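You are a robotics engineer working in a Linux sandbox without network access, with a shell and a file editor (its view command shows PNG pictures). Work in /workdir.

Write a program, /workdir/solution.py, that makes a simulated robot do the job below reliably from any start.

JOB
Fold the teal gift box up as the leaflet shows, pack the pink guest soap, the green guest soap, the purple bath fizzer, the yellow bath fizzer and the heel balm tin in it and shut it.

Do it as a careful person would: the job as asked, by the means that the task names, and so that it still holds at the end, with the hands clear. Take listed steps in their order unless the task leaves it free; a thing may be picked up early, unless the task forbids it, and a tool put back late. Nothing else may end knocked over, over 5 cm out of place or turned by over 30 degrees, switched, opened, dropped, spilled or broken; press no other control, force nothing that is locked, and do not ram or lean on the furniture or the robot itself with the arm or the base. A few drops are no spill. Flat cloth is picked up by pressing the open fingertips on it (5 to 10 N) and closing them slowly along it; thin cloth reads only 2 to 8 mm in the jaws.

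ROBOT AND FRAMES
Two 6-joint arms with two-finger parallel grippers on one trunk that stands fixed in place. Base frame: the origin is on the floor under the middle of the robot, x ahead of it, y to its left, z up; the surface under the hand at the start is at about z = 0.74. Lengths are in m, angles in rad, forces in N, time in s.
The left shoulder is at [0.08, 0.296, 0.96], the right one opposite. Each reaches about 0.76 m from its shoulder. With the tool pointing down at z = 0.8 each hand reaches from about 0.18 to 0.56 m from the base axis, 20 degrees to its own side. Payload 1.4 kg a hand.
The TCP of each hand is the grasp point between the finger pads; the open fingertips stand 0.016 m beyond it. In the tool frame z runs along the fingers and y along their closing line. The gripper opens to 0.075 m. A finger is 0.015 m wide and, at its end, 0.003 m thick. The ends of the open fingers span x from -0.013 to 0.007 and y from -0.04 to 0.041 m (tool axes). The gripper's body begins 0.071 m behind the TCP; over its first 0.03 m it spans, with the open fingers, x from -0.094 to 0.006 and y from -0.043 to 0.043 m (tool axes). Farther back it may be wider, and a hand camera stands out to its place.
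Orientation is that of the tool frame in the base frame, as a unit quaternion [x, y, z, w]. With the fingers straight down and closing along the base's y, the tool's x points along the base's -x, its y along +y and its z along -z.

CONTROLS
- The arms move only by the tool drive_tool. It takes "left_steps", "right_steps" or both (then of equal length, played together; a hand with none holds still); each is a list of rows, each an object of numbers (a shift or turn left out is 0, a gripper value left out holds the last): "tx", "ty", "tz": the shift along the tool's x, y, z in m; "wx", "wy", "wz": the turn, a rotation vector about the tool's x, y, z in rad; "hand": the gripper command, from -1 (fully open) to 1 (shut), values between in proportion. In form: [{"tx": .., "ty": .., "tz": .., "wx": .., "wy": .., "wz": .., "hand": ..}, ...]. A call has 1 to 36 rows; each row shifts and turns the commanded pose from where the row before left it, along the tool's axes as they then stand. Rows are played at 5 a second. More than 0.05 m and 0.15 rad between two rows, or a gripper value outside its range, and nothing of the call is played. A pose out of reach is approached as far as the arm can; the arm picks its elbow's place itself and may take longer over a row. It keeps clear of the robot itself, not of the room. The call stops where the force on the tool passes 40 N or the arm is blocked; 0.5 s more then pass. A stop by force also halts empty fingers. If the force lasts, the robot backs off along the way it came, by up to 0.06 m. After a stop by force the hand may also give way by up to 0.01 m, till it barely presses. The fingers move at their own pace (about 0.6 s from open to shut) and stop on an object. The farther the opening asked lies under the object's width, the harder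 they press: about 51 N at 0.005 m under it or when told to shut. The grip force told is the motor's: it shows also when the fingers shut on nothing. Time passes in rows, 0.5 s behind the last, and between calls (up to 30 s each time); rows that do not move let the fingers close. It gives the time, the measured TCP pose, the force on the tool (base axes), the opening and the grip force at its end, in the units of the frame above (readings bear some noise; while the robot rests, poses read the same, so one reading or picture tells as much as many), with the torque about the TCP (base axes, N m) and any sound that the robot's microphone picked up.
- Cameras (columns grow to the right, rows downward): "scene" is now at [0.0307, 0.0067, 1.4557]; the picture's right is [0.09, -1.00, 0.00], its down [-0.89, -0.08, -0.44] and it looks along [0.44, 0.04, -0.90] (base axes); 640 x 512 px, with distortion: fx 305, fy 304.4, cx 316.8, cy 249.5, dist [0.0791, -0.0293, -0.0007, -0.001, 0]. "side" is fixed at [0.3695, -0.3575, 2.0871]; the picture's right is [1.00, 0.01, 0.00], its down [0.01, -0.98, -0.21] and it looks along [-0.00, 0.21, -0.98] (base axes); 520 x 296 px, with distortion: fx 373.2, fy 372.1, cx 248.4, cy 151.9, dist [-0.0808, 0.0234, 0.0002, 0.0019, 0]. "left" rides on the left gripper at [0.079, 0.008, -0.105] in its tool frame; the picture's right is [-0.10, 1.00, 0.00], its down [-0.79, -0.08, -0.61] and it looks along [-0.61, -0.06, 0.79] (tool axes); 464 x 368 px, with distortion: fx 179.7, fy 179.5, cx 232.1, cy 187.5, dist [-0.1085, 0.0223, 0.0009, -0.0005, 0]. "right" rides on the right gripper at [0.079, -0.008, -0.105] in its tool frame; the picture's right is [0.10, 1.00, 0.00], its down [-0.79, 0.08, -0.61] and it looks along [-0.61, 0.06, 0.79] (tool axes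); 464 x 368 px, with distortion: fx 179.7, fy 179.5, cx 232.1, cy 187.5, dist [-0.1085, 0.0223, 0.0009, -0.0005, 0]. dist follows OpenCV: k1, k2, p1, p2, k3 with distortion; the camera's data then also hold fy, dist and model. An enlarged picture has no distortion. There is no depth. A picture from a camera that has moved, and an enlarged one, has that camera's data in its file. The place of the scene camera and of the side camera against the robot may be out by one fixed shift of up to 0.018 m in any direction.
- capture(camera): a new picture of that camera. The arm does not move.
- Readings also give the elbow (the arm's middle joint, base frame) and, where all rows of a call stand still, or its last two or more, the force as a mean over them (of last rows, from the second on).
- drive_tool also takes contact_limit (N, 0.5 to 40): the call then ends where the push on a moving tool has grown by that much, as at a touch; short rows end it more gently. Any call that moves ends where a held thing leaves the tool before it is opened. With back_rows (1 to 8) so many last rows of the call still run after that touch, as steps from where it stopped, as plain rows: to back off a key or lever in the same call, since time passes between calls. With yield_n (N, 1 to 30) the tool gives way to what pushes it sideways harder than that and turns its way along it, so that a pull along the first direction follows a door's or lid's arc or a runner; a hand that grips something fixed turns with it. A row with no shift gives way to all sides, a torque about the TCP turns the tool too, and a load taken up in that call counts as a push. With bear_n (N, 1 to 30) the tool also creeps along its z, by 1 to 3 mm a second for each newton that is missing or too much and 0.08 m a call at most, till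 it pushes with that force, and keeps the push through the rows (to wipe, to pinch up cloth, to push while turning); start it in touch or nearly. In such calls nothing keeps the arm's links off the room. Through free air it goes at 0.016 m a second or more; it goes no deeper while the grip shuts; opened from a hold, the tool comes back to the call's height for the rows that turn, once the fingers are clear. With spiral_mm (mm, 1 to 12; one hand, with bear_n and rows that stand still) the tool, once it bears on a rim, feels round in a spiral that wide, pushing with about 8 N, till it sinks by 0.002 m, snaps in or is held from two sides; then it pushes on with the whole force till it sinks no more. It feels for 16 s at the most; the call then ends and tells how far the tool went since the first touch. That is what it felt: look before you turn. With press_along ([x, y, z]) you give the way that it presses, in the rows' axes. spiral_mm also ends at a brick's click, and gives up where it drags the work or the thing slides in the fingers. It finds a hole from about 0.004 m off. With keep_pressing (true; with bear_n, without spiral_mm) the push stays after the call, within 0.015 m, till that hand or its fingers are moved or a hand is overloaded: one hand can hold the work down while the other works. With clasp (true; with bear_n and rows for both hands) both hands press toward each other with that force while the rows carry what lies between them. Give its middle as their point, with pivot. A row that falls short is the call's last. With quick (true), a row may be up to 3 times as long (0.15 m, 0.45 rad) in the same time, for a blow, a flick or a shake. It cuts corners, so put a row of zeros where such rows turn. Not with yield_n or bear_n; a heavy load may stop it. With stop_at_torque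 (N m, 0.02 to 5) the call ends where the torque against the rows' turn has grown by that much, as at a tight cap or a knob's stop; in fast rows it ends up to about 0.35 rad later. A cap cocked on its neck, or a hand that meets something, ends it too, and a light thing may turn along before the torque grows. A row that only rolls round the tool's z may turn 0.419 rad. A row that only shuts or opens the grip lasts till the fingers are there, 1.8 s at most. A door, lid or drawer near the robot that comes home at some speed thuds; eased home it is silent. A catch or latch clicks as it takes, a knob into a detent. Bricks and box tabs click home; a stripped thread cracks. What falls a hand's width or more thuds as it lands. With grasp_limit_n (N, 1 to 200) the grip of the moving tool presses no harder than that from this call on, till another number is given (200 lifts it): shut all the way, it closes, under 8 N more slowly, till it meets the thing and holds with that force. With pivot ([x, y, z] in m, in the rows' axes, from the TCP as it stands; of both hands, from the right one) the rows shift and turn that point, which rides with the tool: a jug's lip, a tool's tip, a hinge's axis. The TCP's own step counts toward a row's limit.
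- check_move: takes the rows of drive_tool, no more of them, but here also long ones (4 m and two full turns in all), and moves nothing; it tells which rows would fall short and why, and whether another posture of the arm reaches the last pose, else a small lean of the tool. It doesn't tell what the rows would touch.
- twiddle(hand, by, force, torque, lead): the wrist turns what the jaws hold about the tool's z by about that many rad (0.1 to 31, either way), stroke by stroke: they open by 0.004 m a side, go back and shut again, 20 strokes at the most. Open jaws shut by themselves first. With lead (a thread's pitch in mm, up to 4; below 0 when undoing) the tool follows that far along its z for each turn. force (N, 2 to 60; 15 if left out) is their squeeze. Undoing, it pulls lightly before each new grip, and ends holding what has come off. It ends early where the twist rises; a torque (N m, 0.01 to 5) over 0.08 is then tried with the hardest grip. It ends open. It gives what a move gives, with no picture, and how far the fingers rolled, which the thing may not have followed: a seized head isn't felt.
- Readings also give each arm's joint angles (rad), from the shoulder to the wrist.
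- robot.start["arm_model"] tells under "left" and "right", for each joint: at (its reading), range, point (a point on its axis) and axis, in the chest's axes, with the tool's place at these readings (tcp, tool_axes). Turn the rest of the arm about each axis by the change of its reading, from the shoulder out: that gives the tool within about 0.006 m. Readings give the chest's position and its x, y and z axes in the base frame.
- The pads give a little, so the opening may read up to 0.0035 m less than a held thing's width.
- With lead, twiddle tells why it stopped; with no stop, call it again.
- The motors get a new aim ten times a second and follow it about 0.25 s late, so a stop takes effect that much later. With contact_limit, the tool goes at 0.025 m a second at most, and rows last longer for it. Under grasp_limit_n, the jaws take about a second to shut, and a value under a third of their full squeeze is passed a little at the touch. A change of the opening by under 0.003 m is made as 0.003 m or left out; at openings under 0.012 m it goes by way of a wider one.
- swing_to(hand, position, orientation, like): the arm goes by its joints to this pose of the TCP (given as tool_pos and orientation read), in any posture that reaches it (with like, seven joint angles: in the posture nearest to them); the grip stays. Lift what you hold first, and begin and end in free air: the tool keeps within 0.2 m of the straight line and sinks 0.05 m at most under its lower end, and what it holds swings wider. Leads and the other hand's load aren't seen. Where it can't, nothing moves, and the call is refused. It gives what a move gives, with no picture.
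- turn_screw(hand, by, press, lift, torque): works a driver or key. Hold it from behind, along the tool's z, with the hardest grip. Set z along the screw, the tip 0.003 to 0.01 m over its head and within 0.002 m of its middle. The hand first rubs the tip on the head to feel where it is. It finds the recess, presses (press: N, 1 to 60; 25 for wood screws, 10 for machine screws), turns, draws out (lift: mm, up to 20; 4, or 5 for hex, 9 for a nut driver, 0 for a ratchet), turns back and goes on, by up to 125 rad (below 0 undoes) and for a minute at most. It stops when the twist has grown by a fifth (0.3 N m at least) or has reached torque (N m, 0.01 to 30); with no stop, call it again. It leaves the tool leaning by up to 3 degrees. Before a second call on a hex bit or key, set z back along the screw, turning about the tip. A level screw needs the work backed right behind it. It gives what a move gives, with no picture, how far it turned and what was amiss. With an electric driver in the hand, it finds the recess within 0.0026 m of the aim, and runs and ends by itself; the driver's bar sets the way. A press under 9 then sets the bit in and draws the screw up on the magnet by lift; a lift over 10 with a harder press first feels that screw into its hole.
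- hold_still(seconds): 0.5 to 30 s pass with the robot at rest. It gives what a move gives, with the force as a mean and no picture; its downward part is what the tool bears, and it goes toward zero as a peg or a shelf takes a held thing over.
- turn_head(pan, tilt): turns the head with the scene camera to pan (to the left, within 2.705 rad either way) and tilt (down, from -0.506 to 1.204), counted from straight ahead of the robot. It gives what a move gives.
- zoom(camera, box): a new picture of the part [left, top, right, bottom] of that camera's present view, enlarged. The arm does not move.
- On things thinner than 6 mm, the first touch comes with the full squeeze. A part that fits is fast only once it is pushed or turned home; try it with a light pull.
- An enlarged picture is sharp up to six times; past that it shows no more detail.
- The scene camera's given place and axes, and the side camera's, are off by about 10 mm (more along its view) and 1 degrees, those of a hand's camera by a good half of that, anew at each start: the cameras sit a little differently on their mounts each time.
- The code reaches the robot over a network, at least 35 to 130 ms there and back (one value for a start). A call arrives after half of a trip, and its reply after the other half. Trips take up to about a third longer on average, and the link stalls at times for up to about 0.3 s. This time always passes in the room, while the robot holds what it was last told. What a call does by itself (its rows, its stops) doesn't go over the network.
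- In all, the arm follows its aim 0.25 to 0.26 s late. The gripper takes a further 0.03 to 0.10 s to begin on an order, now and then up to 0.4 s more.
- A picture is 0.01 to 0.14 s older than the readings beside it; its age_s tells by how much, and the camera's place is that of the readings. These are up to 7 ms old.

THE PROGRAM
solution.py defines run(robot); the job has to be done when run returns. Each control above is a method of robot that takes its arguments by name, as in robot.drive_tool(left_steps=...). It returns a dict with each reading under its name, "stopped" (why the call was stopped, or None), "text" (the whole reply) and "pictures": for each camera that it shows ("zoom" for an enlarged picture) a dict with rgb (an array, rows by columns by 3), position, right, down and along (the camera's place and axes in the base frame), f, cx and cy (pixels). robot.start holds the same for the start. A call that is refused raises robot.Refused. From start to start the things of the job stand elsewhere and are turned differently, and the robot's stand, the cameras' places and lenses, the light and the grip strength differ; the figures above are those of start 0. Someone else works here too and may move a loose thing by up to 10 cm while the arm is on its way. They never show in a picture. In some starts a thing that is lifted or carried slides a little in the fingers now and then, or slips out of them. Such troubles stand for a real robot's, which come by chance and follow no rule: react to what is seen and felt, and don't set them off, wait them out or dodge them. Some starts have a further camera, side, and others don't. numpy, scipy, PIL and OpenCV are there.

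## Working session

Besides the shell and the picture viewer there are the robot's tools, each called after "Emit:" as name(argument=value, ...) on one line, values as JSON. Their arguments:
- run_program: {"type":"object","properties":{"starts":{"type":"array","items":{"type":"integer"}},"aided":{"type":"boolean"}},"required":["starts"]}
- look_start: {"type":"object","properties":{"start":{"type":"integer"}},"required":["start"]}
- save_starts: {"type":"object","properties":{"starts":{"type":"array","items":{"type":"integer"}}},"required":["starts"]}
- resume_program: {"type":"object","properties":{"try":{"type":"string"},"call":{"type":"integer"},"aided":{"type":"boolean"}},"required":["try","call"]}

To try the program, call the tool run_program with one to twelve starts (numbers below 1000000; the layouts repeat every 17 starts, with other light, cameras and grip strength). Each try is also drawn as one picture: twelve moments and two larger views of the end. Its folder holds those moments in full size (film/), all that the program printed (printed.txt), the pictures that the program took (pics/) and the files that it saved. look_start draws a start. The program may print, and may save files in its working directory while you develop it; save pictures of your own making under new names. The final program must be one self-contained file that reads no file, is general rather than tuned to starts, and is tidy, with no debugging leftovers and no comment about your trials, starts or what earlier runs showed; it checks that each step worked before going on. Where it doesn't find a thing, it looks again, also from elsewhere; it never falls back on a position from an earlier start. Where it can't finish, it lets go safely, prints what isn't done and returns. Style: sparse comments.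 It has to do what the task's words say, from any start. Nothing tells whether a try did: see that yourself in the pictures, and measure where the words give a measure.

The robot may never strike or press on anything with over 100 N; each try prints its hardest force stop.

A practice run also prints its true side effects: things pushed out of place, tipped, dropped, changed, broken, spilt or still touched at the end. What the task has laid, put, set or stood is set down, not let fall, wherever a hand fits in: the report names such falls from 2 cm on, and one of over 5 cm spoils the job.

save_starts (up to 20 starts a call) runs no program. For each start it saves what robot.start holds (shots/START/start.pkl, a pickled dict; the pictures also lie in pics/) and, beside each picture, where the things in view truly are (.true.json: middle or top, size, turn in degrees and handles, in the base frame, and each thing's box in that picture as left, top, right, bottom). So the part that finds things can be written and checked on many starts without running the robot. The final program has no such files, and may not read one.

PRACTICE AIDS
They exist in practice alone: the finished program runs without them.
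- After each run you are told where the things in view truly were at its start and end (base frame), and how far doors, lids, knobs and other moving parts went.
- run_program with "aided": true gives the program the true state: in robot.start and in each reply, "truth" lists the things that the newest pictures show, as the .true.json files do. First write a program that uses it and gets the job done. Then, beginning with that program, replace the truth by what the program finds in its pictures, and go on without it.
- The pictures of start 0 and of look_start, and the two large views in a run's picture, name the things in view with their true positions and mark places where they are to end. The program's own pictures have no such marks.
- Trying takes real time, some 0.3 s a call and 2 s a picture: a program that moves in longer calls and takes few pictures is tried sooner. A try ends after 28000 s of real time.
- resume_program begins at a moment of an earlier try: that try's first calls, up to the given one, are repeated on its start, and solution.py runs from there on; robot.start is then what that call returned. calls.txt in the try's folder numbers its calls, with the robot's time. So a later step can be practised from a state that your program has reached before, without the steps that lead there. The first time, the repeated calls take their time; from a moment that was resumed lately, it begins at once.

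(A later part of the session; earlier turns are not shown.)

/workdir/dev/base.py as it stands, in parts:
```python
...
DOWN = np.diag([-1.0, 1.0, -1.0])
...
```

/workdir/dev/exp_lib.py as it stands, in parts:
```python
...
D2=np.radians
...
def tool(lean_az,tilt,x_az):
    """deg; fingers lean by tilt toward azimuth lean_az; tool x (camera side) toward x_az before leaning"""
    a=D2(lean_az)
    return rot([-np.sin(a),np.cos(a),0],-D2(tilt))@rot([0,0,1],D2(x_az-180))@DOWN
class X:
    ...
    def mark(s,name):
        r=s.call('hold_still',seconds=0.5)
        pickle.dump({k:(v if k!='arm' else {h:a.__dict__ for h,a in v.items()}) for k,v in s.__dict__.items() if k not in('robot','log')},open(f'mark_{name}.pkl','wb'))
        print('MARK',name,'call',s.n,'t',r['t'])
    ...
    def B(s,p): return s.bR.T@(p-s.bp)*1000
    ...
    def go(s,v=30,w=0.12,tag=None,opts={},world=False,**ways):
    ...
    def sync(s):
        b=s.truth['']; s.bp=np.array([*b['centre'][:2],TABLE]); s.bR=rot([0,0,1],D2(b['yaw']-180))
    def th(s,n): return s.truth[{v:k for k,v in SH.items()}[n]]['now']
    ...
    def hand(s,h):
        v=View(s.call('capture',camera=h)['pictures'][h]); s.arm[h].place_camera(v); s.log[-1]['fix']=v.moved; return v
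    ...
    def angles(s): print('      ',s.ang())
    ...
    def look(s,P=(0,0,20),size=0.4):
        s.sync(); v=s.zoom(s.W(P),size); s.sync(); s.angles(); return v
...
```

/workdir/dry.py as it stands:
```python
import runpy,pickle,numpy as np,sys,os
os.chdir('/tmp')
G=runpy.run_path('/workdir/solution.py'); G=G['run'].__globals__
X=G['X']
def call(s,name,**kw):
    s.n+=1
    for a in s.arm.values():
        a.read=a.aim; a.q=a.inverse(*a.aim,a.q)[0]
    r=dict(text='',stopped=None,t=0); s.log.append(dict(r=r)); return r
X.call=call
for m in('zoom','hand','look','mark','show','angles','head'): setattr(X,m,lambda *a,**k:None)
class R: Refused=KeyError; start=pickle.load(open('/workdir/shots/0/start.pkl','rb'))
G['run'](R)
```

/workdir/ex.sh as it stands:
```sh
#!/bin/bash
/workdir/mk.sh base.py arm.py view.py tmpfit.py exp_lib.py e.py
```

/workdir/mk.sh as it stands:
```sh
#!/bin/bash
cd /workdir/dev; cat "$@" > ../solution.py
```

Emit:
resume_program(try="017_start0", call=99, aided=true)

```text
start 0: the program ran to its end; ended at 283 s after 34 calls; force stops 0; side effects: none; picture: runs/018_start0/film.png
truly, at the start (base frame, m): teal gift box middle [0.372, -0.137, 0.741], turned 171.0 degrees; pink guest soap middle [0.31, 0.22, 0.753], turned -87.0 degrees; teal gift box inside top [0.372, -0.139, 0.743], turned 171.0 degrees; green guest soap middle [0.392, 0.138, 0.753], turned -87.0 degrees; purple bath fizzer middle [0.31, 0.138, 0.753], turned -90.0 degrees; yellow bath fizzer middle [0.392, 0.22, 0.753], turned -90.0 degrees; heel balm tin middle [0.472, 0.18, 0.753], turned -90.0 degrees; teal gift box front wall middle [0.389, -0.031, 0.741], turned to -0.0 degrees (shut 90.0, open 0.0); teal gift box right side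 middle [0.256, -0.118, 0.741], turned to 0.0 degrees (shut 90.0, open 0.0); teal gift box right front ear middle [0.273, -0.012, 0.741], turned to -0.0 degrees (shut 90.0, open 0.0); teal gift box wall top middle [0.393, -0.003, 0.741], turned to -0.0 degrees (shut 90.0, open 0.0); teal gift box inner wall middle [0.398, 0.026, 0.741], turned to -0.0 degrees (shut 90.0, open 0.0); teal gift box back wall middle [0.355, -0.243, 0.741], turned to -0.0 degrees (shut 90.0, open 0.0); teal gift box right back ear middle [0.239, -0.224, 0.741], turned to 0.0 degrees (shut 90.0, open 0.0); teal gift box left side middle [0.488, -0.156, 0.741], turned to 0.0 degrees (shut 90.0, open 0.0); teal gift box left front ear middle [0.504, -0.049, 0.741], turned to -0.0 degrees (shut 90.0, open 0.0)
truly, at the end (base frame, m): teal gift box middle [0.327, -0.127, 0.742], turned 179.0 degrees; pink guest soap middle [0.31, 0.22, 0.753], turned -87.0 degrees; teal gift box inside top [0.327, -0.128, 0.743], turned 179.0 degrees; green guest soap middle [0.392, 0.138, 0.753], turned -87.0 degrees; purple bath fizzer middle [0.31, 0.138, 0.753], turned -90.0 degrees; yellow bath fizzer middle [0.392, 0.22, 0.753], turned -90.0 degrees; heel balm tin middle [0.472, 0.18, 0.753], turned -90.0 degrees; teal gift box left side middle [0.434, -0.129, 0.762], turned to 54.2 degrees (shut 90.0, open 0.0); teal gift box left back ear middle [0.431, -0.236, 0.762], turned to -0.2 degrees (shut 90.0, open 0.0); teal gift box back wall middle [0.325, -0.234, 0.742], turned to 0.0 degrees (shut 90.0, open 0.0); teal gift box left front ear middle [0.436, -0.022, 0.762], turned to -0.2 degrees (shut 90.0, open 0.0); teal gift box front wall middle [0.33, -0.019, 0.742], turned to 0.0 degrees (shut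 90.0, open 0.0); soap tray middle [0.39, 0.18, 0.745], turned -90.0 degrees; teal gift box wall top middle [0.331, 0.009, 0.742], turned to 0.0 degrees (shut 90.0, open 0.0); teal gift box right side middle [0.21, -0.124, 0.742], turned to 0.4 degrees (shut 90.0, open 0.0); teal gift box left lid wing middle [0.429, -0.342, 0.742], turned to 0.0 degrees (shut 90.0, open 0.0)
truly, parts that move: teal gift box front wall turns from 90 (shut) to 0 (open) degrees: -0 at the start, -0 to 0.2 on the way, 0 at the end; teal gift box right side turns from 90 (shut) to 0 (open) degrees: 0 at the start, 0 to 0.5 on the way, 0.4 at the end; teal gift box right front ear turns from 90 (shut) to 0 (open) degrees: -0 at the start, -0 to -0 on the way, -0 at the end; teal gift box wall top turns from 90 (shut) to 0 (open) degrees: -0 at the start, -0 to -0 on the way, 0 at the end; teal gift box inner wall turns from 90 (shut) to 0 (open) degrees: -0 at the start, -0 to -0 on the way, 0 at the end; teal gift box back wall turns from 90 (shut) to 0 (open) degrees: -0 at the start, -0.3 to 0.1 on the way, 0 at the end; teal gift box right back ear turns from 90 (shut) to 0 (open) degrees: 0 at the start, 0 to 0.1 on the way, 0.1 at the end; teal gift box left side turns from 90 (shut) to 0 (open) degrees: 0 at the start, 0 to 134.5 on the way, 54.2 at the end
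       [313 -134 0 t0] sideF=70
#101 swing r 92,-12,77 e=-2,-0,-3 F=1,-0,-1 w=29.7 [313 -134 0 t0] sideF=70 
#103 push r 110,-31,39 e=0,-1,-1 F=2,-0,0 w=0.0 [309 -134 0 t0] sideF=70 
#104 push r 102,-31,39 e=2,-1,-1 F=2,1,-1 w=0.0 [301 -135 1 t0] sideF=70 
#105 push r 92,-31,39 e=2,-1,-1 F=2,1,-0 w=0.0 [290 -135 1 t0] sideF=70 
#106 push r 83,-31,38 e=3,-1,-2 F=3,1,-0 w=0.0 [280 -136 2 t0] sideF=70 
#109 pull r 104,-30,42 e=-1,0,2 F=-1,-2,-1 w=0.0 [281 -135 2 t0] sideF=67 
#110 pull r 114,-30,41 e=-1,-0,1 F=-2,-1,0 w=0.0 [286 -135 1 t0] sideF=61 
#111 pull r 123,-30,41 e=-2,-0,1 F=-2,-0,-0 w=0.0 [292 -134 1 t0] sideF=58 
#112 pull r 173,-29,42 e=-2,1,2 F=-1,-0,1 w=0.0 [335 -128 -1 t0] sideF=50 
       [335 -128 -1 t0] sideF=54
#115 130 r 70,-31,25 e=-1,-1,-1 F=1,-0,2 w=0.0 [329 -127 -2 t0] sideF=54 
#116 unroll r 53,-29,24 e=1,1,2 F=-3,-2,1 w=33.6 [329 -127 -2 t0] sideF=54 
#117 top150 r 51,-30,21 e=2,0,3 F=-1,-1,2 w=33.6 [329 -127 -2 t0] sideF=54 
#119 free r 69,-31,67 e=-1,-1,-3 F=1,1,-1 w=33.6 [329 -127 -2 t0] sideF=54 
       [329 -127 -2 t0] sideF=54
#121 130 r 70,-31,27 e=-1,-1,0 F=1,-0,2 w=0.0 [329 -127 -2 t0] sideF=54 
#122 unroll r 52,-30,24 e=0,-0,1 F=-4,-1,1 w=34.5 [328 -127 -1 t0] sideF=54 
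#123 top165 r 49,-31,13 e=3,-1,3 F=-1,-0,0 w=34.5 [328 -127 -1 t0] sideF=54 
#125 free r 69,-31,67 e=-1,-1,-3 F=-1,-0,0 w=34.5 [328 -127 -1 t0] sideF=54 
       [328 -127 -1 t0] sideF=54
#127 130 r 71,-31,25 e=-1,-1,-2 F=1,1,-2 w=0.0 [328 -127 -1 t0] sideF=54 
#128 unroll r 53,-30,24 e=1,-0,2 F=-3,-1,1 w=33.8 [327 -127 -1 t0] sideF=54 
#129 top180 r 44,-31,4 e=-0,-1,2 F=1,-0,4 w=33.8 [327 -127 -1 t0] sideF=54 
#131 free r 68,-30,67 e=-2,-0,-3 F=-1,0,-1 w=33.8 [327 -127 -1 t0] sideF=54 
       [327 -127 -1 t0] sideF=54
MARK a call 133 t 282.9
```

```bash
cd /workdir
cat > dev/e.py <<'EOF'
RESUME='017_start0/mark_a.pkl'
def main(x):
    Y=-30; xaz=270
    x.look([110,0,20],0.35)
    V=tool(0,0,xaz)
    def at(th,r,phi,grip,out=0,N=0):
        c,s=np.cos(D2(th)),np.sin(D2(th)); R=tool(0,phi,xaz); n=np.array([np.cos(D2(phi)),0,np.sin(D2(phi))])
        return (np.array([92+r*c,Y,2+r*s])-out*n,R,grip,[0,0,-N])
    for top in (150,165,180):
        t0=x.th('sideF')
        x.go(right=[at(90,80,0,40),at(t0,60,0,40),at(t0,32,0,40),at(t0,32,t0-90,40)]+[at(t0,32,t0-90,0)]*4+[at(t,32,t-90,0,N=1) for t in np.linspace(t0,130,12)],tag='130')
        x.go(right=[at(130,32,40,g,g/2-1.5) for g in (13,20,27,34)]+[at(130+k*2,32,40-8*k,34,15.5) for k in range(6)],tag='unroll')
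        x.sync()
        x.go(right=[at(t,32,0,34,15.5,N=0) for t in range(140,top+1,5)],tag=f'top{top}')
        x.hand('right')
        x.go(right=[at(t,32,0,34,15.5) for t in range(top,139,-10)]+[([70,Y,70],V,34)],v=5,tag='free')
        x.look([110,0,20],0.35)
    x.mark('a')
EOF
./ex.sh; python dry.py
```

```text
(no output)
```

Emit:
resume_program(try="017_start0", call=99, aided=true)

```text
start 0: the program ran to its end; ended at 258 s after 15 calls; force stops 0; side effects: gift box right front ear is still touched; gift box left side is still touched; picture: runs/019_start0/film.png
truly, at the start (base frame, m): teal gift box middle [0.372, -0.137, 0.741], turned 171.0 degrees; pink guest soap middle [0.31, 0.22, 0.753], turned -87.0 degrees; teal gift box inside top [0.372, -0.139, 0.743], turned 171.0 degrees; green guest soap middle [0.392, 0.138, 0.753], turned -87.0 degrees; purple bath fizzer middle [0.31, 0.138, 0.753], turned -90.0 degrees; yellow bath fizzer middle [0.392, 0.22, 0.753], turned -90.0 degrees; heel balm tin middle [0.472, 0.18, 0.753], turned -90.0 degrees; teal gift box front wall middle [0.389, -0.031, 0.741], turned to -0.0 degrees (shut 90.0, open 0.0); teal gift box right side middle [0.256, -0.118, 0.741], turned to 0.0 degrees (shut 90.0, open 0.0); teal gift box right front ear middle [0.273, -0.012, 0.741], turned to -0.0 degrees (shut 90.0, open 0.0); teal gift box wall top middle [0.393, -0.003, 0.741], turned to -0.0 degrees (shut 90.0, open 0.0); teal gift box inner wall middle [0.398, 0.026, 0.741], turned to -0.0 degrees (shut 90.0, open 0.0); teal gift box back wall middle [0.355, -0.243, 0.741], turned to -0.0 degrees (shut 90.0, open 0.0); teal gift box right back ear middle [0.239, -0.224, 0.741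], turned to 0.0 degrees (shut 90.0, open 0.0); teal gift box left side middle [0.488, -0.156, 0.741], turned to 0.0 degrees (shut 90.0, open 0.0); teal gift box left front ear middle [0.504, -0.049, 0.741], turned to -0.0 degrees (shut 90.0, open 0.0)
truly, at the end (base frame, m): teal gift box middle [0.216, -0.149, 0.742], turned 178.0 degrees; pink guest soap middle [0.31, 0.22, 0.753], turned -87.0 degrees; teal gift box inside top [0.216, -0.151, 0.744], turned 178.0 degrees; green guest soap middle [0.392, 0.138, 0.753], turned -87.0 degrees; purple bath fizzer middle [0.31, 0.138, 0.753], turned -90.0 degrees; yellow bath fizzer middle [0.392, 0.22, 0.753], turned -90.0 degrees; heel balm tin middle [0.472, 0.18, 0.753], turned -90.0 degrees; teal gift box left side middle [0.297, -0.153, 0.767], turned to 113.8 degrees (shut 90.0, open 0.0); teal gift box left back ear middle [0.293, -0.259, 0.766], turned to -0.2 degrees (shut 90.0, open 0.0); teal gift box back wall middle [0.212, -0.256, 0.742], turned to -0.1 degrees (shut 90.0, open 0.0); teal gift box left front ear middle [0.302, -0.045, 0.766], turned to -0.2 degrees (shut 90.0, open 0.0); teal gift box front wall middle [0.221, -0.042, 0.742], turned to 0.4 degrees (shut 90.0, open 0.0); teal gift box wall top middle [0.222, -0.013, 0.742], turned to -0.0 degrees (shut 90.0, open 0.0); teal gift box right side middle [0.099, -0.144, 0.741], turned to 0.1 degrees (shut 90.0, open 0.0); soap tray middle [0.39, 0.18, 0.745], turned -90.0 degrees; teal gift box left lid wing middle [0.314, -0.366, 0.743], turned to 0.1 degrees (shut 90.0, open 0.0)
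truly, parts that move: teal gift box front wall turns from 90 (shut) to 0 (open) degrees: -0 at the start, -0 to 0.4 on the way, 0.4 at the end; teal gift box right side turns from 90 (shut) to 0 (open) degrees: 0 at the start, 0 to 0.4 on the way, 0.1 at the end; teal gift box right front ear turns from 90 (shut) to 0 (open) degrees: -0 at the start, -0 to -0 on the way, -0 at the end; teal gift box wall top turns from 90 (shut) to 0 (open) degrees: -0 at the start, -0 to -0 on the way, -0 at the end; teal gift box inner wall turns from 90 (shut) to 0 (open) degrees: -0 at the start, -0 to -0 on the way, -0 at the end; teal gift box back wall turns from 90 (shut) to 0 (open) degrees: -0 at the start, -0.7 to 0.1 on the way, -0.1 at the end; teal gift box right back ear turns from 90 (shut) to 0 (open) degrees: 0 at the start, 0 to 0 on the way, 0 at the end; teal gift box left side turns from 90 (shut) to 0 (open) degrees: 0 at the start, 0 to 129.6 on the way, 113.8 at the end
       [313 -134 0 t0] sideF=70
#101 130 r 71,-30,28 e=-0,-0,1 F=0,1,3 w=2.8 [314 -136 0 t0] sideF=129 
#102 unroll r 53,-29,24 e=1,1,2 F=-2,-1,-0 w=33.8 [278 -136 1 t0] sideF=76 
#103 top150 r 52,-31,19 e=3,-1,1 F=0,1,0 w=33.8 [242 -141 2 t0] sideF=76 
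#105 free r 67,-31,67 e=-3,-1,-3 F=-1,1,-1 w=33.8 [241 -141 2 t0] sideF=71 
       [241 -141 2 t0] sideF=71
#107 130 r 70,-30,27 e=-1,-0,1 F=1,0,4 w=2.8 [240 -142 2 t0] sideF=130 
#108 unroll r 57,-28,25 e=5,2,3 F=0,-1,-0 w=34.5 [224 -142 2 t0] sideF=90 
#109 top165 r 68,-26,18 e=23,4,7 F=3,-1,2 w=34.7 [223 -143 1 t0] sideF=99 
#111 free r 69,-33,67 e=-1,-3,-3 F=-1,-0,-1 w=34.5 [217 -146 -1 t12] sideF=74 
       [217 -146 -1 t12] sideF=74
  !! 112 gap right -0.001 trunk [ 71. -30.  27.]
#113 130 r 71,-31,28 e=-0,-1,1 F=1,-1,2 w=2.8 [217 -149 -2 t1] back=-1 sideF=129 
  !! 113 gap right -0.016 trunk [ 60. -30.  17.]
#114 unroll r 72,-31,28 e=20,-1,6 F=2,-1,-0 w=26.9 [216 -149 -2 t1] sideF=114 right hand out of reach, approached as far as the arm can: row 3 (row 3: the arm would meet the robot's body; short by 0.004 m and 0.0 rad)
ABORT
```

```bash
cd /workdir; cat > dev/e.py <<'EOF'
RESUME='017_start0/mark_a.pkl'
def main(x):
    Y=-40; xaz=270
    x.look([110,0,20],0.35)
    L=tool(-70,25,130)
    x.go(left=[([-10,115,60],L,0),([-10,115,10],L,0)])
    x.go(left=[([-10,115,4],L,0),([-10,115,4],L,0,[0,0,-12])],v=5,tag='hold')
    x.sync()
    def at(th,r,phi,out=4):
        c,s=np.cos(D2(th)),np.sin(D2(th))
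        return (np.array([92+r*c+out*s,Y,2+r*s-out*c]),tool(0,phi,xaz),0)
    for top in (140,150,160,170,180):
        t0=x.th('sideF')-12
        x.go(right=[at(80,80,0),at(t0,62,0),at(t0,50,0)])
        x.go(right=[at(t,np.interp(t,[t0,100],[50,38]),0) for t in np.linspace(t0,top,16)],tag=f'top{top}')
        x.hand('right')
        x.go(right=[at(t,38,0) for t in range(top,95,-10)]+[at(85,50,0),at(80,80,0)],tag='free')
        x.look([110,0,20],0.35)
    x.call('hold_still',seconds=30); x.angles()
    x.mark('a')
EOF
./ex.sh; python dry.py
```

```text
  !! 100 gap left -0.007 arm [-10. 115.   4.]
```

Emit:
resume_program(try="017_start0", call=99, aided=true)

```text
start 0: the program ran to its end; ended at 219 s after 3 calls; force stops 0; side effects: gift box front is still touched; picture: runs/020_start0/film.png
truly, at the start (base frame, m): teal gift box middle [0.372, -0.137, 0.741], turned 171.0 degrees; pink guest soap middle [0.31, 0.22, 0.753], turned -87.0 degrees; teal gift box inside top [0.372, -0.139, 0.743], turned 171.0 degrees; green guest soap middle [0.392, 0.138, 0.753], turned -87.0 degrees; purple bath fizzer middle [0.31, 0.138, 0.753], turned -90.0 degrees; yellow bath fizzer middle [0.392, 0.22, 0.753], turned -90.0 degrees; heel balm tin middle [0.472, 0.18, 0.753], turned -90.0 degrees; teal gift box front wall middle [0.389, -0.031, 0.741], turned to -0.0 degrees (shut 90.0, open 0.0); teal gift box right side middle [0.256, -0.118, 0.741], turned to 0.0 degrees (shut 90.0, open 0.0); teal gift box right front ear middle [0.273, -0.012, 0.741], turned to -0.0 degrees (shut 90.0, open 0.0); teal gift box wall top middle [0.393, -0.003, 0.741], turned to -0.0 degrees (shut 90.0, open 0.0); teal gift box inner wall middle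 [0.398, 0.026, 0.741], turned to -0.0 degrees (shut 90.0, open 0.0); teal gift box back wall middle [0.355, -0.243, 0.741], turned to -0.0 degrees (shut 90.0, open 0.0); teal gift box right back ear middle [0.239, -0.224, 0.741], turned to 0.0 degrees (shut 90.0, open 0.0); teal gift box left side middle [0.488, -0.156, 0.741], turned to 0.0 degrees (shut 90.0, open 0.0); teal gift box left front ear middle [0.504, -0.049, 0.741], turned to -0.0 degrees (shut 90.0, open 0.0)
truly, at the end (base frame, m): teal gift box middle [0.313, -0.134, 0.742], turned 180.0 degrees; pink guest soap middle [0.31, 0.22, 0.753], turned -87.0 degrees; teal gift box inside top [0.313, -0.136, 0.743], turned 180.0 degrees; green guest soap middle [0.392, 0.138, 0.753], turned -87.0 degrees; purple bath fizzer middle [0.31, 0.138, 0.753], turned -90.0 degrees; yellow bath fizzer middle [0.392, 0.22, 0.753], turned -90.0 degrees; heel balm tin middle [0.472, 0.18, 0.753], turned -90.0 degrees; teal gift box front wall middle [0.313, -0.027, 0.741], turned to -0.0 degrees (shut 90.0, open 0.0); teal gift box wall top middle [0.313, 0.002, 0.741], turned to 0.0 degrees (shut 90.0, open 0.0); teal gift box inner wall middle [0.313, 0.03, 0.741], turned to 0.0 degrees (shut 90.0, open 0.0); teal gift box left side middle [0.413, -0.135, 0.766], turned to 69.9 degrees (shut 90.0, open 0.0); teal gift box right front ear middle [0.196, -0.026, 0.742], turned to 0.3 degrees (shut 90.0, open 0.0); teal gift box left front ear middle [0.414, -0.027, 0.765], turned to -0.2 degrees (shut 90.0, open 0.0); teal gift box left back ear middle [0.413, -0.241, 0.765], turned to -0.2 degrees (shut 90.0, open 0.0); teal gift box back wall middle [0.313, -0.242, 0.742], turned to -0.0 degrees (shut 90.0,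 open 0.0); teal gift box right side middle [0.196, -0.134, 0.742], turned to 0.4 degrees (shut 90.0, open 0.0)
truly, parts that move: teal gift box front wall turns from 90 (shut) to 0 (open) degrees: -0 at the start, -0 to -0 on the way, -0 at the end; teal gift box right side turns from 90 (shut) to 0 (open) degrees: 0 at the start, 0 to 0.4 on the way, 0.4 at the end; teal gift box right front ear turns from 90 (shut) to 0 (open) degrees: -0 at the start, -0 to 0.3 on the way, 0.3 at the end; teal gift box wall top turns from 90 (shut) to 0 (open) degrees: -0 at the start, -0 to -0 on the way, 0 at the end; teal gift box inner wall turns from 90 (shut) to 0 (open) degrees: -0 at the start, -0 to -0 on the way, 0 at the end; teal gift box back wall turns from 90 (shut) to 0 (open) degrees: -0 at the start, -0 to -0 on the way, -0 at the end; teal gift box right back ear turns from 90 (shut) to 0 (open) degrees: 0 at the start, 0 to 0 on the way, 0 at the end; teal gift box left side turns from 90 (shut) to 0 (open) degrees: 0 at the start, 0 to 70 on the way, 69.9 at the end
       [313 -134 0 t0] sideF=70
  !! 101 gap left -0.007 arm [-10. 115.   4.]
#102 hold l -9,116,8 e=1,1,4 F=1,1,5 w=0.0 [313 -134 0 t0] sideF=70 left hand out of reach, approached as far as the arm can: row 3 (row 3: the arm would meet the other arm; short by 0.008 m and 0.017 rad)
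ABORT
```

```bash
cd /workdir; sed -i 's/Y=-40; xaz=270/Y=-55; xaz=270/; s/L=tool(-70,25,130)/L=tool(-70,25,200); x.go(right=[([100,Y,90],tool(0,0,xaz),0)])/' dev/e.py; ./ex.sh; python dry.py
```

```text
(no output)
```

Emit:
resume_program(try="017_start0", call=99, aided=true)

```text
start 0: the program ran to its end; ended at 292 s after 31 calls; force stops 0; side effects: gift box front is still touched; picture: runs/021_start0/film.png
truly, at the start (base frame, m): teal gift box middle [0.372, -0.137, 0.741], turned 171.0 degrees; pink guest soap middle [0.31, 0.22, 0.753], turned -87.0 degrees; teal gift box inside top [0.372, -0.139, 0.743], turned 171.0 degrees; green guest soap middle [0.392, 0.138, 0.753], turned -87.0 degrees; purple bath fizzer middle [0.31, 0.138, 0.753], turned -90.0 degrees; yellow bath fizzer middle [0.392, 0.22, 0.753], turned -90.0 degrees; heel balm tin middle [0.472, 0.18, 0.753], turned -90.0 degrees; teal gift box front wall middle [0.389, -0.031, 0.741], turned to -0.0 degrees (shut 90.0, open 0.0); teal gift box right side middle [0.256, -0.118, 0.741], turned to 0.0 degrees (shut 90.0, open 0.0); teal gift box right front ear middle [0.273, -0.012, 0.741], turned to -0.0 degrees (shut 90.0, open 0.0); teal gift box wall top middle [0.393, -0.003, 0.741], turned to -0.0 degrees (shut 90.0, open 0.0); teal gift box inner wall middle [0.398, 0.026, 0.741], turned to -0.0 degrees (shut 90.0, open 0.0); teal gift box back wall middle [0.355, -0.243, 0.741], turned to -0.0 degrees (shut 90.0, open 0.0); teal gift box right back ear middle [0.239, -0.224, 0.741], turned to 0.0 degrees (shut 90.0, open 0.0); teal gift box left side middle [0.488, -0.156, 0.741], turned to 0.0 degrees (shut 90.0, open 0.0); teal gift box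 left front ear middle [0.504, -0.049, 0.741], turned to -0.0 degrees (shut 90.0, open 0.0)
truly, at the end (base frame, m): teal gift box middle [0.306, -0.137, 0.742], turned 177.0 degrees; pink guest soap middle [0.31, 0.22, 0.753], turned -87.0 degrees; teal gift box inside top [0.306, -0.139, 0.743], turned 177.0 degrees; green guest soap middle [0.392, 0.138, 0.753], turned -87.0 degrees; purple bath fizzer middle [0.31, 0.138, 0.753], turned -90.0 degrees; yellow bath fizzer middle [0.392, 0.22, 0.753], turned -90.0 degrees; heel balm tin middle [0.472, 0.18, 0.753], turned -90.0 degrees; teal gift box wall top middle [0.313, -0.001, 0.741], turned to 0.2 degrees (shut 90.0, open 0.0); teal gift box front wall middle [0.312, -0.03, 0.741], turned to 0.0 degrees (shut 90.0, open 0.0); teal gift box inner wall middle [0.314, 0.027, 0.742], turned to 0.0 degrees (shut 90.0, open 0.0); teal gift box left side middle [0.407, -0.142, 0.766], turned to 69.9 degrees (shut 90.0, open 0.0); teal gift box left back ear middle [0.401, -0.249, 0.766], turned to -0.2 degrees (shut 90.0, open 0.0); teal gift box right front ear middle [0.195, -0.024, 0.742], turned to 1.2 degrees (shut 90.0, open 0.0); teal gift box left front ear middle [0.412, -0.035, 0.765], turned to -0.2 degrees (shut 90.0, open 0.0); teal gift box back wall middle [0.301, -0.244, 0.742], turned to -0.2 degrees (shut 90.0, open 0.0); teal gift box right side middle [0.189, -0.131, 0.742], turned to 0.4 degrees (shut 90.0, open 0.0)
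truly, parts that move: teal gift box front wall turns from 90 (shut) to 0 (open) degrees: -0 at the start, -0 to -0 on the way, 0 at the end; teal gift box right side turns from 90 (shut) to 0 (open) degrees: 0 at the start, 0 to 0.4 on the way, 0.4 at the end; teal gift box right front ear turns from 90 (shut) to 0 (open) degrees: -0 at the start, -0 to 1.2 on the way, 1.2 at the end; teal gift box wall top turns from 90 (shut) to 0 (open) degrees: -0 at the start, -0 to 0.2 on the way, 0.2 at the end; teal gift box inner wall turns from 90 (shut) to 0 (open) degrees: -0 at the start, -0 to -0 on the way, 0 at the end; teal gift box back wall turns from 90 (shut) to 0 (open) degrees: -0 at the start, -0.2 to -0 on the way, -0.2 at the end; teal gift box right back ear turns from 90 (shut) to 0 (open) degrees: 0 at the start, 0 to 0 on the way, 0 at the end; teal gift box left side turns from 90 (shut) to 0 (open) degrees: 0 at the start, 0 to 116.2 on the way, 69.9 at the end
       [313 -134 0 t0] sideF=70
#103 hold l -10,120,4 e=-0,5,0 F=-2,3,17 w=0.0 [313 -134 0 t0] sideF=70 
#105 top140 r 84,-53,35 e=18,2,6 F=2,1,2 w=0.0 [313 -134 0 t0] sideF=107 
#107 free r 109,-57,78 e=-1,-2,-2 F=-1,0,-0 w=0.0 [313 -134 0 t0] sideF=70 
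       [313 -134 0 t0] sideF=70
#110 top150 r 81,-53,32 e=19,2,8 F=4,-0,1 w=0.0 [313 -134 0 t0] sideF=112 
#112 free r 109,-58,76 e=-1,-3,-4 F=-2,-1,-1 w=0.0 [313 -134 0 t0] sideF=70 
       [313 -134 0 t0] sideF=70
#115 top160 r 81,-52,28 e=23,3,9 F=4,0,1 w=0.0 [313 -134 0 t0] sideF=115 
#117 free r 108,-58,76 e=-1,-3,-4 F=-0,1,-2 w=0.0 [313 -135 0 t0] sideF=70 
       [313 -135 0 t0] sideF=70
#120 top170 r 81,-52,24 e=25,3,12 F=3,0,4 w=0.0 [313 -135 0 t0] sideF=116 
#122 free r 108,-58,77 e=-2,-3,-3 F=-3,-0,-1 w=0.0 [311 -136 -1 t0] sideF=70 earFN=1 
       [311 -136 -1 t0] sideF=70 earFN=1
#125 top180 r 83,-51,20 e=29,4,14 F=2,-0,5 w=0.0 [311 -136 -1 t0] sideF=116 earFN=1 
#127 free r 108,-58,78 e=-2,-3,-2 F=-1,0,-1 w=0.0 [306 -137 -3 t0] sideF=70 earFN=1 
       [306 -137 -3 t0] sideF=70 earFN=1
       [306 -137 -3 t0] sideF=70 earFN=1
MARK a call 130 t 292.2
```

```bash
cd /workdir
cat > dev/e.py <<'EOF'
RESUME='021_start0/mark_a.pkl'
def main(x):
    Y=-55; xaz=270; x.sync()
    def at(th,dz,out=6):
        c,s=np.cos(D2(th)),np.sin(D2(th))
        return (np.array([92+51*c+out,Y,2+51*s+dz]),tool(0,10,xaz),0)
    for top in (140,150,160,170):
        t0=x.th('sideF')-12
        x.go(right=[at(80,25),at(t0,20),at(t0,-8)])
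        x.go(right=[at(t,-8) for t in np.linspace(t0,top,16)],tag=f'top{top}')
        x.hand('right')
        x.go(right=[at(t,-8) for t in range(top,60,-10)]+[at(70,25)],tag='free')
        x.look([110,0,20],0.35)
    x.call('hold_still',seconds=30); x.angles()
    x.mark('a')
EOF
./ex.sh; python dry.py
```

```text
(no output)
```

Emit:
resume_program(try="021_start0", call=130, aided=true)

```text
start 0: the program ran to its end; ended at 356 s after 22 calls; force stops 0; side effects: gift box front is still touched; picture: runs/022_start0/film.png
truly, at the start (base frame, m): teal gift box middle [0.372, -0.137, 0.741], turned 171.0 degrees; pink guest soap middle [0.31, 0.22, 0.753], turned -87.0 degrees; teal gift box inside top [0.372, -0.139, 0.743], turned 171.0 degrees; green guest soap middle [0.392, 0.138, 0.753], turned -87.0 degrees; purple bath fizzer middle [0.31, 0.138, 0.753], turned -90.0 degrees; yellow bath fizzer middle [0.392, 0.22, 0.753], turned -90.0 degrees; heel balm tin middle [0.472, 0.18, 0.753], turned -90.0 degrees; teal gift box front wall middle [0.389, -0.031, 0.741], turned to -0.0 degrees (shut 90.0, open 0.0); teal gift box right side middle [0.256, -0.118, 0.741], turned to 0.0 degrees (shut 90.0, open 0.0); teal gift box right front ear middle [0.273, -0.012, 0.741], turned to -0.0 degrees (shut 90.0, open 0.0); teal gift box wall top middle [0.393, -0.003, 0.741], turned to -0.0 degrees (shut 90.0, open 0.0); teal gift box inner wall middle [0.398, 0.026, 0.741], turned to -0.0 degrees (shut 90.0, open 0.0); teal gift box back wall middle [0.355, -0.243, 0.741], turned to -0.0 degrees (shut 90.0, open 0.0); teal gift box right back ear middle [0.239, -0.224, 0.741], turned to 0.0 degrees (shut 90.0, open 0.0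); teal gift box left side middle [0.488, -0.156, 0.741], turned to 0.0 degrees (shut 90.0, open 0.0); teal gift box left front ear middle [0.504, -0.049, 0.741], turned to -0.0 degrees (shut 90.0, open 0.0)
truly, at the end (base frame, m): teal gift box middle [0.304, -0.138, 0.742], turned 176.0 degrees; pink guest soap middle [0.31, 0.22, 0.753], turned -87.0 degrees; teal gift box inside top [0.304, -0.14, 0.743], turned 176.0 degrees; green guest soap middle [0.392, 0.138, 0.753], turned -87.0 degrees; purple bath fizzer middle [0.31, 0.138, 0.753], turned -90.0 degrees; yellow bath fizzer middle [0.392, 0.22, 0.753], turned -90.0 degrees; heel balm tin middle [0.472, 0.18, 0.753], turned -90.0 degrees; teal gift box wall top middle [0.313, -0.002, 0.741], turned to 0.2 degrees (shut 90.0, open 0.0); teal gift box front wall middle [0.311, -0.031, 0.741], turned to 0.0 degrees (shut 90.0, open 0.0); teal gift box inner wall middle [0.315, 0.026, 0.742], turned to -0.0 degrees (shut 90.0, open 0.0); teal gift box left side middle [0.402, -0.144, 0.766], turned to 75.4 degrees (shut 90.0, open 0.0); teal gift box left back ear middle [0.396, -0.251, 0.766], turned to -0.6 degrees (shut 90.0, open 0.0); teal gift box right front ear middle [0.194, -0.023, 0.742], turned to 1.1 degrees (shut 90.0, open 0.0); teal gift box left front ear middle [0.409, -0.037, 0.766], turned to -0.9 degrees (shut 90.0, open 0.0); teal gift box back wall middle [0.298, -0.245, 0.742], turned to -0.1 degrees (shut 90.0, open 0.0); teal gift box right side middle [0.187, -0.131, 0.742], turned to 0.4 degrees (shut 90.0, open 0.0)
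truly, parts that move: teal gift box front wall turns from 90 (shut) to 0 (open) degrees: -0 at the start, -0 to -0 on the way, 0 at the end; teal gift box right side turns from 90 (shut) to 0 (open) degrees: 0 at the start, 0 to 0.4 on the way, 0.4 at the end; teal gift box right front ear turns from 90 (shut) to 0 (open) degrees: -0 at the start, -0 to 1.2 on the way, 1.1 at the end; teal gift box wall top turns from 90 (shut) to 0 (open) degrees: -0 at the start, -0 to 0.2 on the way, 0.2 at the end; teal gift box inner wall turns from 90 (shut) to 0 (open) degrees: -0 at the start, -0 to -0 on the way, -0 at the end; teal gift box back wall turns from 90 (shut) to 0 (open) degrees: -0 at the start, -0.2 to -0 on the way, -0.1 at the end; teal gift box right back ear turns from 90 (shut) to 0 (open) degrees: 0 at the start, 0 to 0 on the way, 0 at the end; teal gift box left side turns from 90 (shut) to 0 (open) degrees: 0 at the start, 0 to 134.5 on the way, 75.4 at the end
#132 top140 r 76,-53,36 e=17,2,9 F=3,0,1 w=0.0 [306 -137 -3 t0] sideF=119 earFN=1 
#134 free r 113,-56,72 e=-2,-1,-3 F=1,0,-1 w=0.0 [306 -137 -3 t0] sideF=70 earFN=1 
       [306 -137 -3 t0] sideF=70 earFN=1
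#137 top150 r 74,-54,32 e=20,1,12 F=2,-0,3 w=0.0 [306 -137 -3 t0] sideF=125 earFN=1 
#139 free r 113,-57,71 e=-2,-2,-4 F=-0,0,-0 w=0.0 [306 -137 -3 t0] sideF=70 earFN=1 
       [306 -137 -3 t0] sideF=70 earFN=1
#142 top160 r 72,-53,26 e=22,2,14 F=3,-0,5 w=0.0 [306 -137 -3 t0] sideF=133 earFN=1 
#144 free r 114,-56,73 e=-2,-1,-2 F=-0,-1,-2 w=0.0 [306 -137 -3 t0] sideF=73 earFN=1 
       [306 -137 -3 t0] sideF=73 earFN=1
#147 top170 r 75,-51,21 e=27,4,18 F=2,-0,7 w=0.0 [306 -137 -3 t0] earBF=-1 earFF=-1 sideF=134 earFN=1 
#149 free r 113,-56,72 e=-2,-1,-3 F=-0,-0,-2 w=0.0 [304 -138 -4 t0] earBF=-1 earFF=-1 sideF=75 earFN=1 
       [304 -138 -4 t0] earBF=-1 earFF=-1 sideF=75 earFN=1
       [304 -138 -4 t0] earBF=-1 earFF=-1 sideF=75 earFN=1
MARK a call 152 t 355.9
```

```bash
cd /workdir
cat > dev/ops.py <<'EOF'
class Crease:
    def __init__(s,x,nm,org,az,L,xaz,h='right'):
        s.x,s.nm,s.az,s.L,s.xaz,s.h=x,nm,az,L,xaz,h
        s.o=np.array([*org,1.5]); s.e=np.array([np.cos(D2(az)),np.sin(D2(az)),0])
    def dir(s,t): return s.e*np.cos(D2(t))+np.array([0,0,np.sin(D2(t))])
    def at(s,phi,w,grip,N,a,up=0,mid=0):
        R=tool(s.az,phi,s.xaz); d=w*s.dir(phi)
        return (s.o-a*s.e+[0,0,2.5+2.5*np.sin(D2(max(phi,0)))]+d/2-up*R[:,2],R,grip,[0,0,-N],-np.sign(R[:,1]@d)*w/2*(1-mid))
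    def face(s,t,r,grip,N=0):
        return (s.o+r*s.dir(t),tool(s.az,t-90,s.xaz),grip,[0,0,-N])
    def go(s,way,**k): return s.x.go(**{s.h:way},**k)
    def lift(s,top=45,lim=14,N=22,a=10):
        x=s.x; x.sync(); w=s.L+a+5; at=s.at
        s.go([at(-3,w,w,0,a,80),at(-3,w,w,0,a,12)])
        s.go([at(-3,w,w,0,a)]+[at(-3,w,w,N,a,mid=0.5)]*2,v=5)
        s.go([at(-3,w-6,s.L-20,N,a,mid=0.4)]*6+[at(p,u,s.L-20,N,a) for p,u in zip(np.linspace(3,top,7),np.linspace(w-6,w-12,7))],w=0.145,opts=dict(grasp_limit_n=lim),tag='lift')
        s.free(top,w-12,a)
    def free(s,top,w,a):
        at=s.at
        s.go([at(top,w,None,0,a,2)]+[at(top,w,w+12,0,a,4)]*2+[at(top,w,w+12,0,a,45)],tag='free')
    def wedge(s,top=45,lim=7,N=12,a=18):
        x=s.x; x.sync(); t=D2(x.th(s.nm)); w=s.L*np.cos(t)+a; at=s.at; h=s.L*np.sin(t)
        W=lambda p: np.sqrt(max(0,s.L**2-(h+a*np.sin(D2(p)))**2))+a*np.cos(D2(p))
        s.go([at(0,w+8,w+8,0,a,55),at(0,w+8,w+8,0,a,8),at(0,w,w,0,a,6)])
        s.go([at(0,w,w,0,a),at(0,w,w,N,a)]+[at(0,w-2,10,N,a)]*4+[at(p,W(p)-2,10,N,a) for p in np.linspace(6,top,7)],w=0.145,opts=dict(grasp_limit_n=lim),tag='wedge')
        s.free(top,W(top),a)
    def over(s,top=136,hold=0,lim=15):
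        x=s.x; x.sync(); t=x.th(s.nm); w=s.L*np.cos(D2(t))+16; at=s.at; r=s.L*0.3
        s.go([at(-5,w,w,0,8,70),at(-5,w,w,0,8,r)])
        s.go([at(-5,u,u-3,0,b,r) for u,b in zip(np.linspace(w,3,7),np.linspace(8,0,7))]+[s.face(85,r+2,0)]*2,opts=dict(grasp_limit_n=lim),tag='shut')
        if x.arm[s.h].width>0.006: raise SystemExit
        s.go([s.face(t,r+2,0,2) for t in np.linspace(90,top,8)],w=0.145,tag='over')
        if hold: x.call('hold_still',seconds=hold)
        s.go([s.face(t,r+2,0,1) for t in np.linspace(top,85,8)]+[s.face(85,r+2,30)]*3+[s.face(85,r+60,30)],w=0.145,tag='done')
    def fold(s,**k):
        s.x.look(s.o,0.35); s.lift(); s.wedge(); s.over(**k)
def ear(x,sx,sy,top=140,hold=0):
    x.look([sx*90,sy*80,20],0.3)
    side=x.th('sideF' if sx>0 else 'sideN'); spin=sx*sy
    def at(e,grip,z=36,N=0,t=side,te=None):
        c,s=np.cos(D2(e)),np.sin(D2(e))
        return ([sx*(91.5+42*np.cos(D2(t))-28*s),sy*(78.4+28*c),z],tool(0,0,180-spin*90+spin*(e if te is None else te)),grip,[0,0,-N])
    x.go(right=[(x.B(x.goal['right'][0])*[1,1,0]+[0,0,85],tool(0,0,180),30),at(0,30,85,te=15)],w=0.145)
    x.go(right=[at(0,30,te=15)]+[at(8,0,te=15,t=85)]*4+[at(15,0,39,t=90),at(30,0,39,t=90)],opts=dict(grasp_limit_n=15),tag='ear')
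    x.go(right=[at(e,0,36,np.interp(e,[30,90],[1,4]),90) for e in np.linspace(35,top,15)],w=0.145,tag='turned')
    if hold: x.call('hold_still',seconds=hold)
    x.go(right=[at(e,0,36,2,90) for e in np.linspace(top,85,8)]+[at(85,30,t=85)]*3+[at(85,30,85,t=85)],w=0.145,tag='free')
EOF
sed -i 's/exp_lib.py e.py/exp_lib.py ops.py e.py/' ex.sh
cat > dev/e.py <<'EOF'
RESUME='006_start0/mark_cal.pkl'
def main(x):
    x.go(world=True,left=[([0.3,0.25,0.9],DOWN)])
    Crease(x,'sideF',(91.5,-20),0,51.4,270).fold(hold=30)
    Crease(x,'sideN',(-91.5,-40),180,51.4,270).fold()
    x.mark('sides')
    ear(x,1,1); ear(x,-1,1,hold=30); ear(x,1,-1); ear(x,-1,-1)
    x.go(right=[([0,-200,100],tool(0,0,180))]); x.look([0,0,0],0.4)
    x.mark('ears')
EOF
./ex.sh; sed -i "s/a.read=a.aim;/a.read=a.aim; a.width=0.003;/" dry.py; sed -i "s/^class R:/X.th=lambda s,n:G.get('DRY',{}).get(n,50)\nclass R:/" dry.py; python dry.py
```

```text
(no output)
```

Emit:
resume_program(try="006_start0", call=34, aided=true)

```text
start 0: the program ran to its end; ended at 86 s after 11 calls; force stops 0; side effects: gift box left side is still touched; picture: runs/023_start0/film.png
truly, at the start (base frame, m): teal gift box middle [0.372, -0.137, 0.741], turned 171.0 degrees; pink guest soap middle [0.31, 0.22, 0.753], turned -87.0 degrees; teal gift box inside top [0.372, -0.139, 0.743], turned 171.0 degrees; green guest soap middle [0.392, 0.138, 0.753], turned -87.0 degrees; purple bath fizzer middle [0.31, 0.138, 0.753], turned -90.0 degrees; yellow bath fizzer middle [0.392, 0.22, 0.753], turned -90.0 degrees; heel balm tin middle [0.472, 0.18, 0.753], turned -90.0 degrees; teal gift box front wall middle [0.389, -0.031, 0.741], turned to -0.0 degrees (shut 90.0, open 0.0); teal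 gift box right side middle [0.256, -0.118, 0.741], turned to 0.0 degrees (shut 90.0, open 0.0); teal gift box right front ear middle [0.273, -0.012, 0.741], turned to -0.0 degrees (shut 90.0, open 0.0); teal gift box wall top middle [0.393, -0.003, 0.741], turned to -0.0 degrees (shut 90.0, open 0.0); teal gift box inner wall middle [0.398, 0.026, 0.741], turned to -0.0 degrees (shut 90.0, open 0.0); teal gift box back wall middle [0.355, -0.243, 0.741], turned to -0.0 degrees (shut 90.0, open 0.0); teal gift box right back ear middle [0.239, -0.224, 0.741], turned to 0.0 degrees (shut 90.0, open 0.0); teal gift box left side middle [0.488, -0.156, 0.741], turned to 0.0 degrees (shut 90.0, open 0.0); teal gift box left front ear middle [0.504, -0.049, 0.741], turned to -0.0 degrees (shut 90.0, open 0.0)
truly, at the end (base frame, m): teal gift box middle [0.326, -0.133, 0.741], turned 173.0 degrees; pink guest soap middle [0.31, 0.22, 0.753], turned -87.0 degrees; teal gift box inside top [0.326, -0.135, 0.743], turned 173.0 degrees; green guest soap middle [0.392, 0.138, 0.753], turned -87.0 degrees; purple bath fizzer middle [0.31, 0.138, 0.753], turned -90.0 degrees; yellow bath fizzer middle [0.392, 0.22, 0.753], turned -90.0 degrees; heel balm tin middle [0.472, 0.18, 0.753], turned -90.0 degrees; teal gift box left side middle [0.44, -0.146, 0.753], turned to 27.5 degrees (shut 90.0, open 0.0); teal gift box left back ear middle [0.427, -0.252, 0.753], turned to 0.0 degrees (shut 90.0, open 0.0); teal gift box left front ear middle [0.452, -0.039, 0.753], turned to 0.0 degrees (shut 90.0, open 0.0); teal gift box back wall middle [0.314, -0.24, 0.741], turned to -0.0 degrees (shut 90.0, open 0.0); teal gift box front wall middle [0.339, -0.026, 0.741], turned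 to 0.0 degrees (shut 90.0, open 0.0); teal gift box left lid wing middle [0.408, -0.356, 0.742], turned to 0.0 degrees (shut 90.0, open 0.0); soap tray middle [0.39, 0.18, 0.745], turned -90.0 degrees; teal gift box wall top middle [0.342, 0.002, 0.741], turned to 0.0 degrees (shut 90.0, open 0.0); teal gift box inner wall middle [0.345, 0.03, 0.741], turned to -0.0 degrees (shut 90.0, open 0.0)
truly, parts that move: teal gift box front wall turns from 90 (shut) to 0 (open) degrees: -0 at the start, -0 to 0.1 on the way, 0 at the end; teal gift box right side turns from 90 (shut) to 0 (open) degrees: 0 at the start, 0 to 0 on the way, 0 at the end; teal gift box right front ear turns from 90 (shut) to 0 (open) degrees: -0 at the start, -0 to -0 on the way, -0 at the end; teal gift box wall top turns from 90 (shut) to 0 (open) degrees: -0 at the start, -0 to -0 on the way, 0 at the end; teal gift box inner wall turns from 90 (shut) to 0 (open) degrees: -0 at the start, -0 to -0 on the way, -0 at the end; teal gift box back wall turns from 90 (shut) to 0 (open) degrees: -0 at the start, -0 to -0 on the way, -0 at the end; teal gift box right back ear turns from 90 (shut) to 0 (open) degrees: 0 at the start, 0 to 0 on the way, 0 at the end; teal gift box left side turns from 90 (shut) to 0 (open) degrees: 0 at the start, 0 to 55.9 on the way, 27.5 at the end
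       [372 -137 -9 t0] 
#39 lift r 97,-21,16 e=-4,-1,-9 F=-0,1,17 w=44.2 [372 -137 -9 t0] sideF=20 
#40 free r 70,-21,55 e=1,-1,-2 F=2,2,-2 w=66.7 [371 -137 -9 t0] sideF=20 
#42 wedge r 94,-16,21 e=2,4,-4 F=1,-1,7 w=46.2 [358 -135 -8 t0] sideF=56 
#43 free r 63,-20,54 e=2,0,-3 F=0,0,-1 w=66.5 [355 -135 -8 t0] sideF=28 
#45 shut r 94,-22,16 e=1,-2,-3 F=4,3,-1 w=27.4 [326 -133 -7 t0] sideF=28 
ABORT
```

```bash
cd /workdir; python - <<'EOF'
import pickle
for run in ('015','017','023'):
  L=pickle.load(open(f'runs/{run}_start0/log.pkl','rb')); t=0
  for e in L:
    r=e['r']
    if e['name']=='drive_tool' and 'right_steps' in e['kw']:
        h=[round((1-s['hand'])*37.5) for s in e['kw']['right_steps'] if 'hand' in s]
        if r['right_grasp_force']>0 and e['n']<88: print(run,e['n'],e['kw'].get('grasp_limit_n'),h[-9:],len(h),round(r['t']-t,1),r['right_grip_width'],r['right_grasp_force'])
    t=r.get('t',t)
EOF
```

```text
015 39 4 [30, 30, 30, 30, 30, 30] 6 2.2 0.0566 8.0
015 41 None [30, 30, 30, 30, 30, 30] 6 2.6 0.0304 0.1
015 44 200 [75, 75, 75] 3 1.2 0.0741 0.1
015 45 None [75, 75, 65, 65, 65, 65, 65, 65, 65] 11 2.8 0.0646 0.1
015 49 8 [30, 30, 30, 30, 30, 30] 6 1.8 0.058 7.6
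015 51 None [30, 30, 30, 30, 30, 30] 6 2.0 0.0375 0.1
015 54 200 [75, 75, 75] 3 1.5 0.0741 0.2
015 57 None [65, 65, 65] 3 1.2 0.0649 0.1
015 58 None [65, 65, 65, 65, 65, 65, 65, 65, 65] 12 3.0 0.0646 0.1
015 59 14 [30, 30, 30, 30, 30, 30] 6 1.7 0.0582 13.0
015 61 None [30, 30, 30, 30, 30, 30] 6 2.4 0.0469 14.1
015 67 None [75, 75, 65, 65, 65, 65, 65, 65, 65] 15 3.6 0.0649 0.1
017 72 12 [65, 65, 65, 65, 65, 41, 41, 41, 41] 9 2.6 0.0462 8.1
017 73 None [40, 40, 40, 40, 40, 40, 40, 40, 40] 10 3.1 0.0403 2.8
017 74 None [66, 66, 66, 66, 66, 66, 66, 66, 66] 15 3.6 0.0658 0.1
017 76 12 [59, 59, 59, 59, 59, 35, 35, 35, 35] 9 3.2 0.0352 5.1
017 77 None [29, 29, 29, 29, 29, 29, 29, 29, 29] 10 1.6 0.0283 2.3
017 78 None [66, 66, 66, 66, 66, 66, 66, 66, 66] 20 4.7 0.0655 0.2
017 79 None [53, 53, 53] 3 1.2 0.0543 0.1
017 80 12 [53, 53, 53, 53, 53, 29, 29, 29, 29] 9 2.3 0.0368 2.8
017 81 None [31, 31, 31, 31, 31, 31, 31, 31, 31] 10 2.8 0.0304 0.4
017 84 12 [49, 49, 49, 49, 49, 25, 25, 25, 25] 9 2.5 0.0304 1.3
017 85 None [26, 21, 15, 9, 4, 0] 6 2.0 0.0023 31.4
017 86 None [0, 0, 0, 0, 0, 0, 0, 0, 0] 9 2.3 0.0028 11.9
017 87 None [0, 0, 0, 0, 30, 30, 30] 7 2.0 0.0297 0.1
023 38 None [66, 66, 66, 66, 66, 66, 66, 66, 66] 12 3.0 0.0665 0.1
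023 39 14 [31, 31, 31, 31, 31, 31, 31, 31, 31] 13 3.3 0.0442 0.1
023 42 7 [10, 10, 10, 10, 10, 10, 10, 10, 10] 16 3.9 0.0462 4.5
023 43 None [66, 66, 66, 66] 4 2.1 0.0665 0.2
023 45 15 [58, 49, 39, 29, 19, 10, 0, 0, 0] 9 2.5 0.0274 0.2
```

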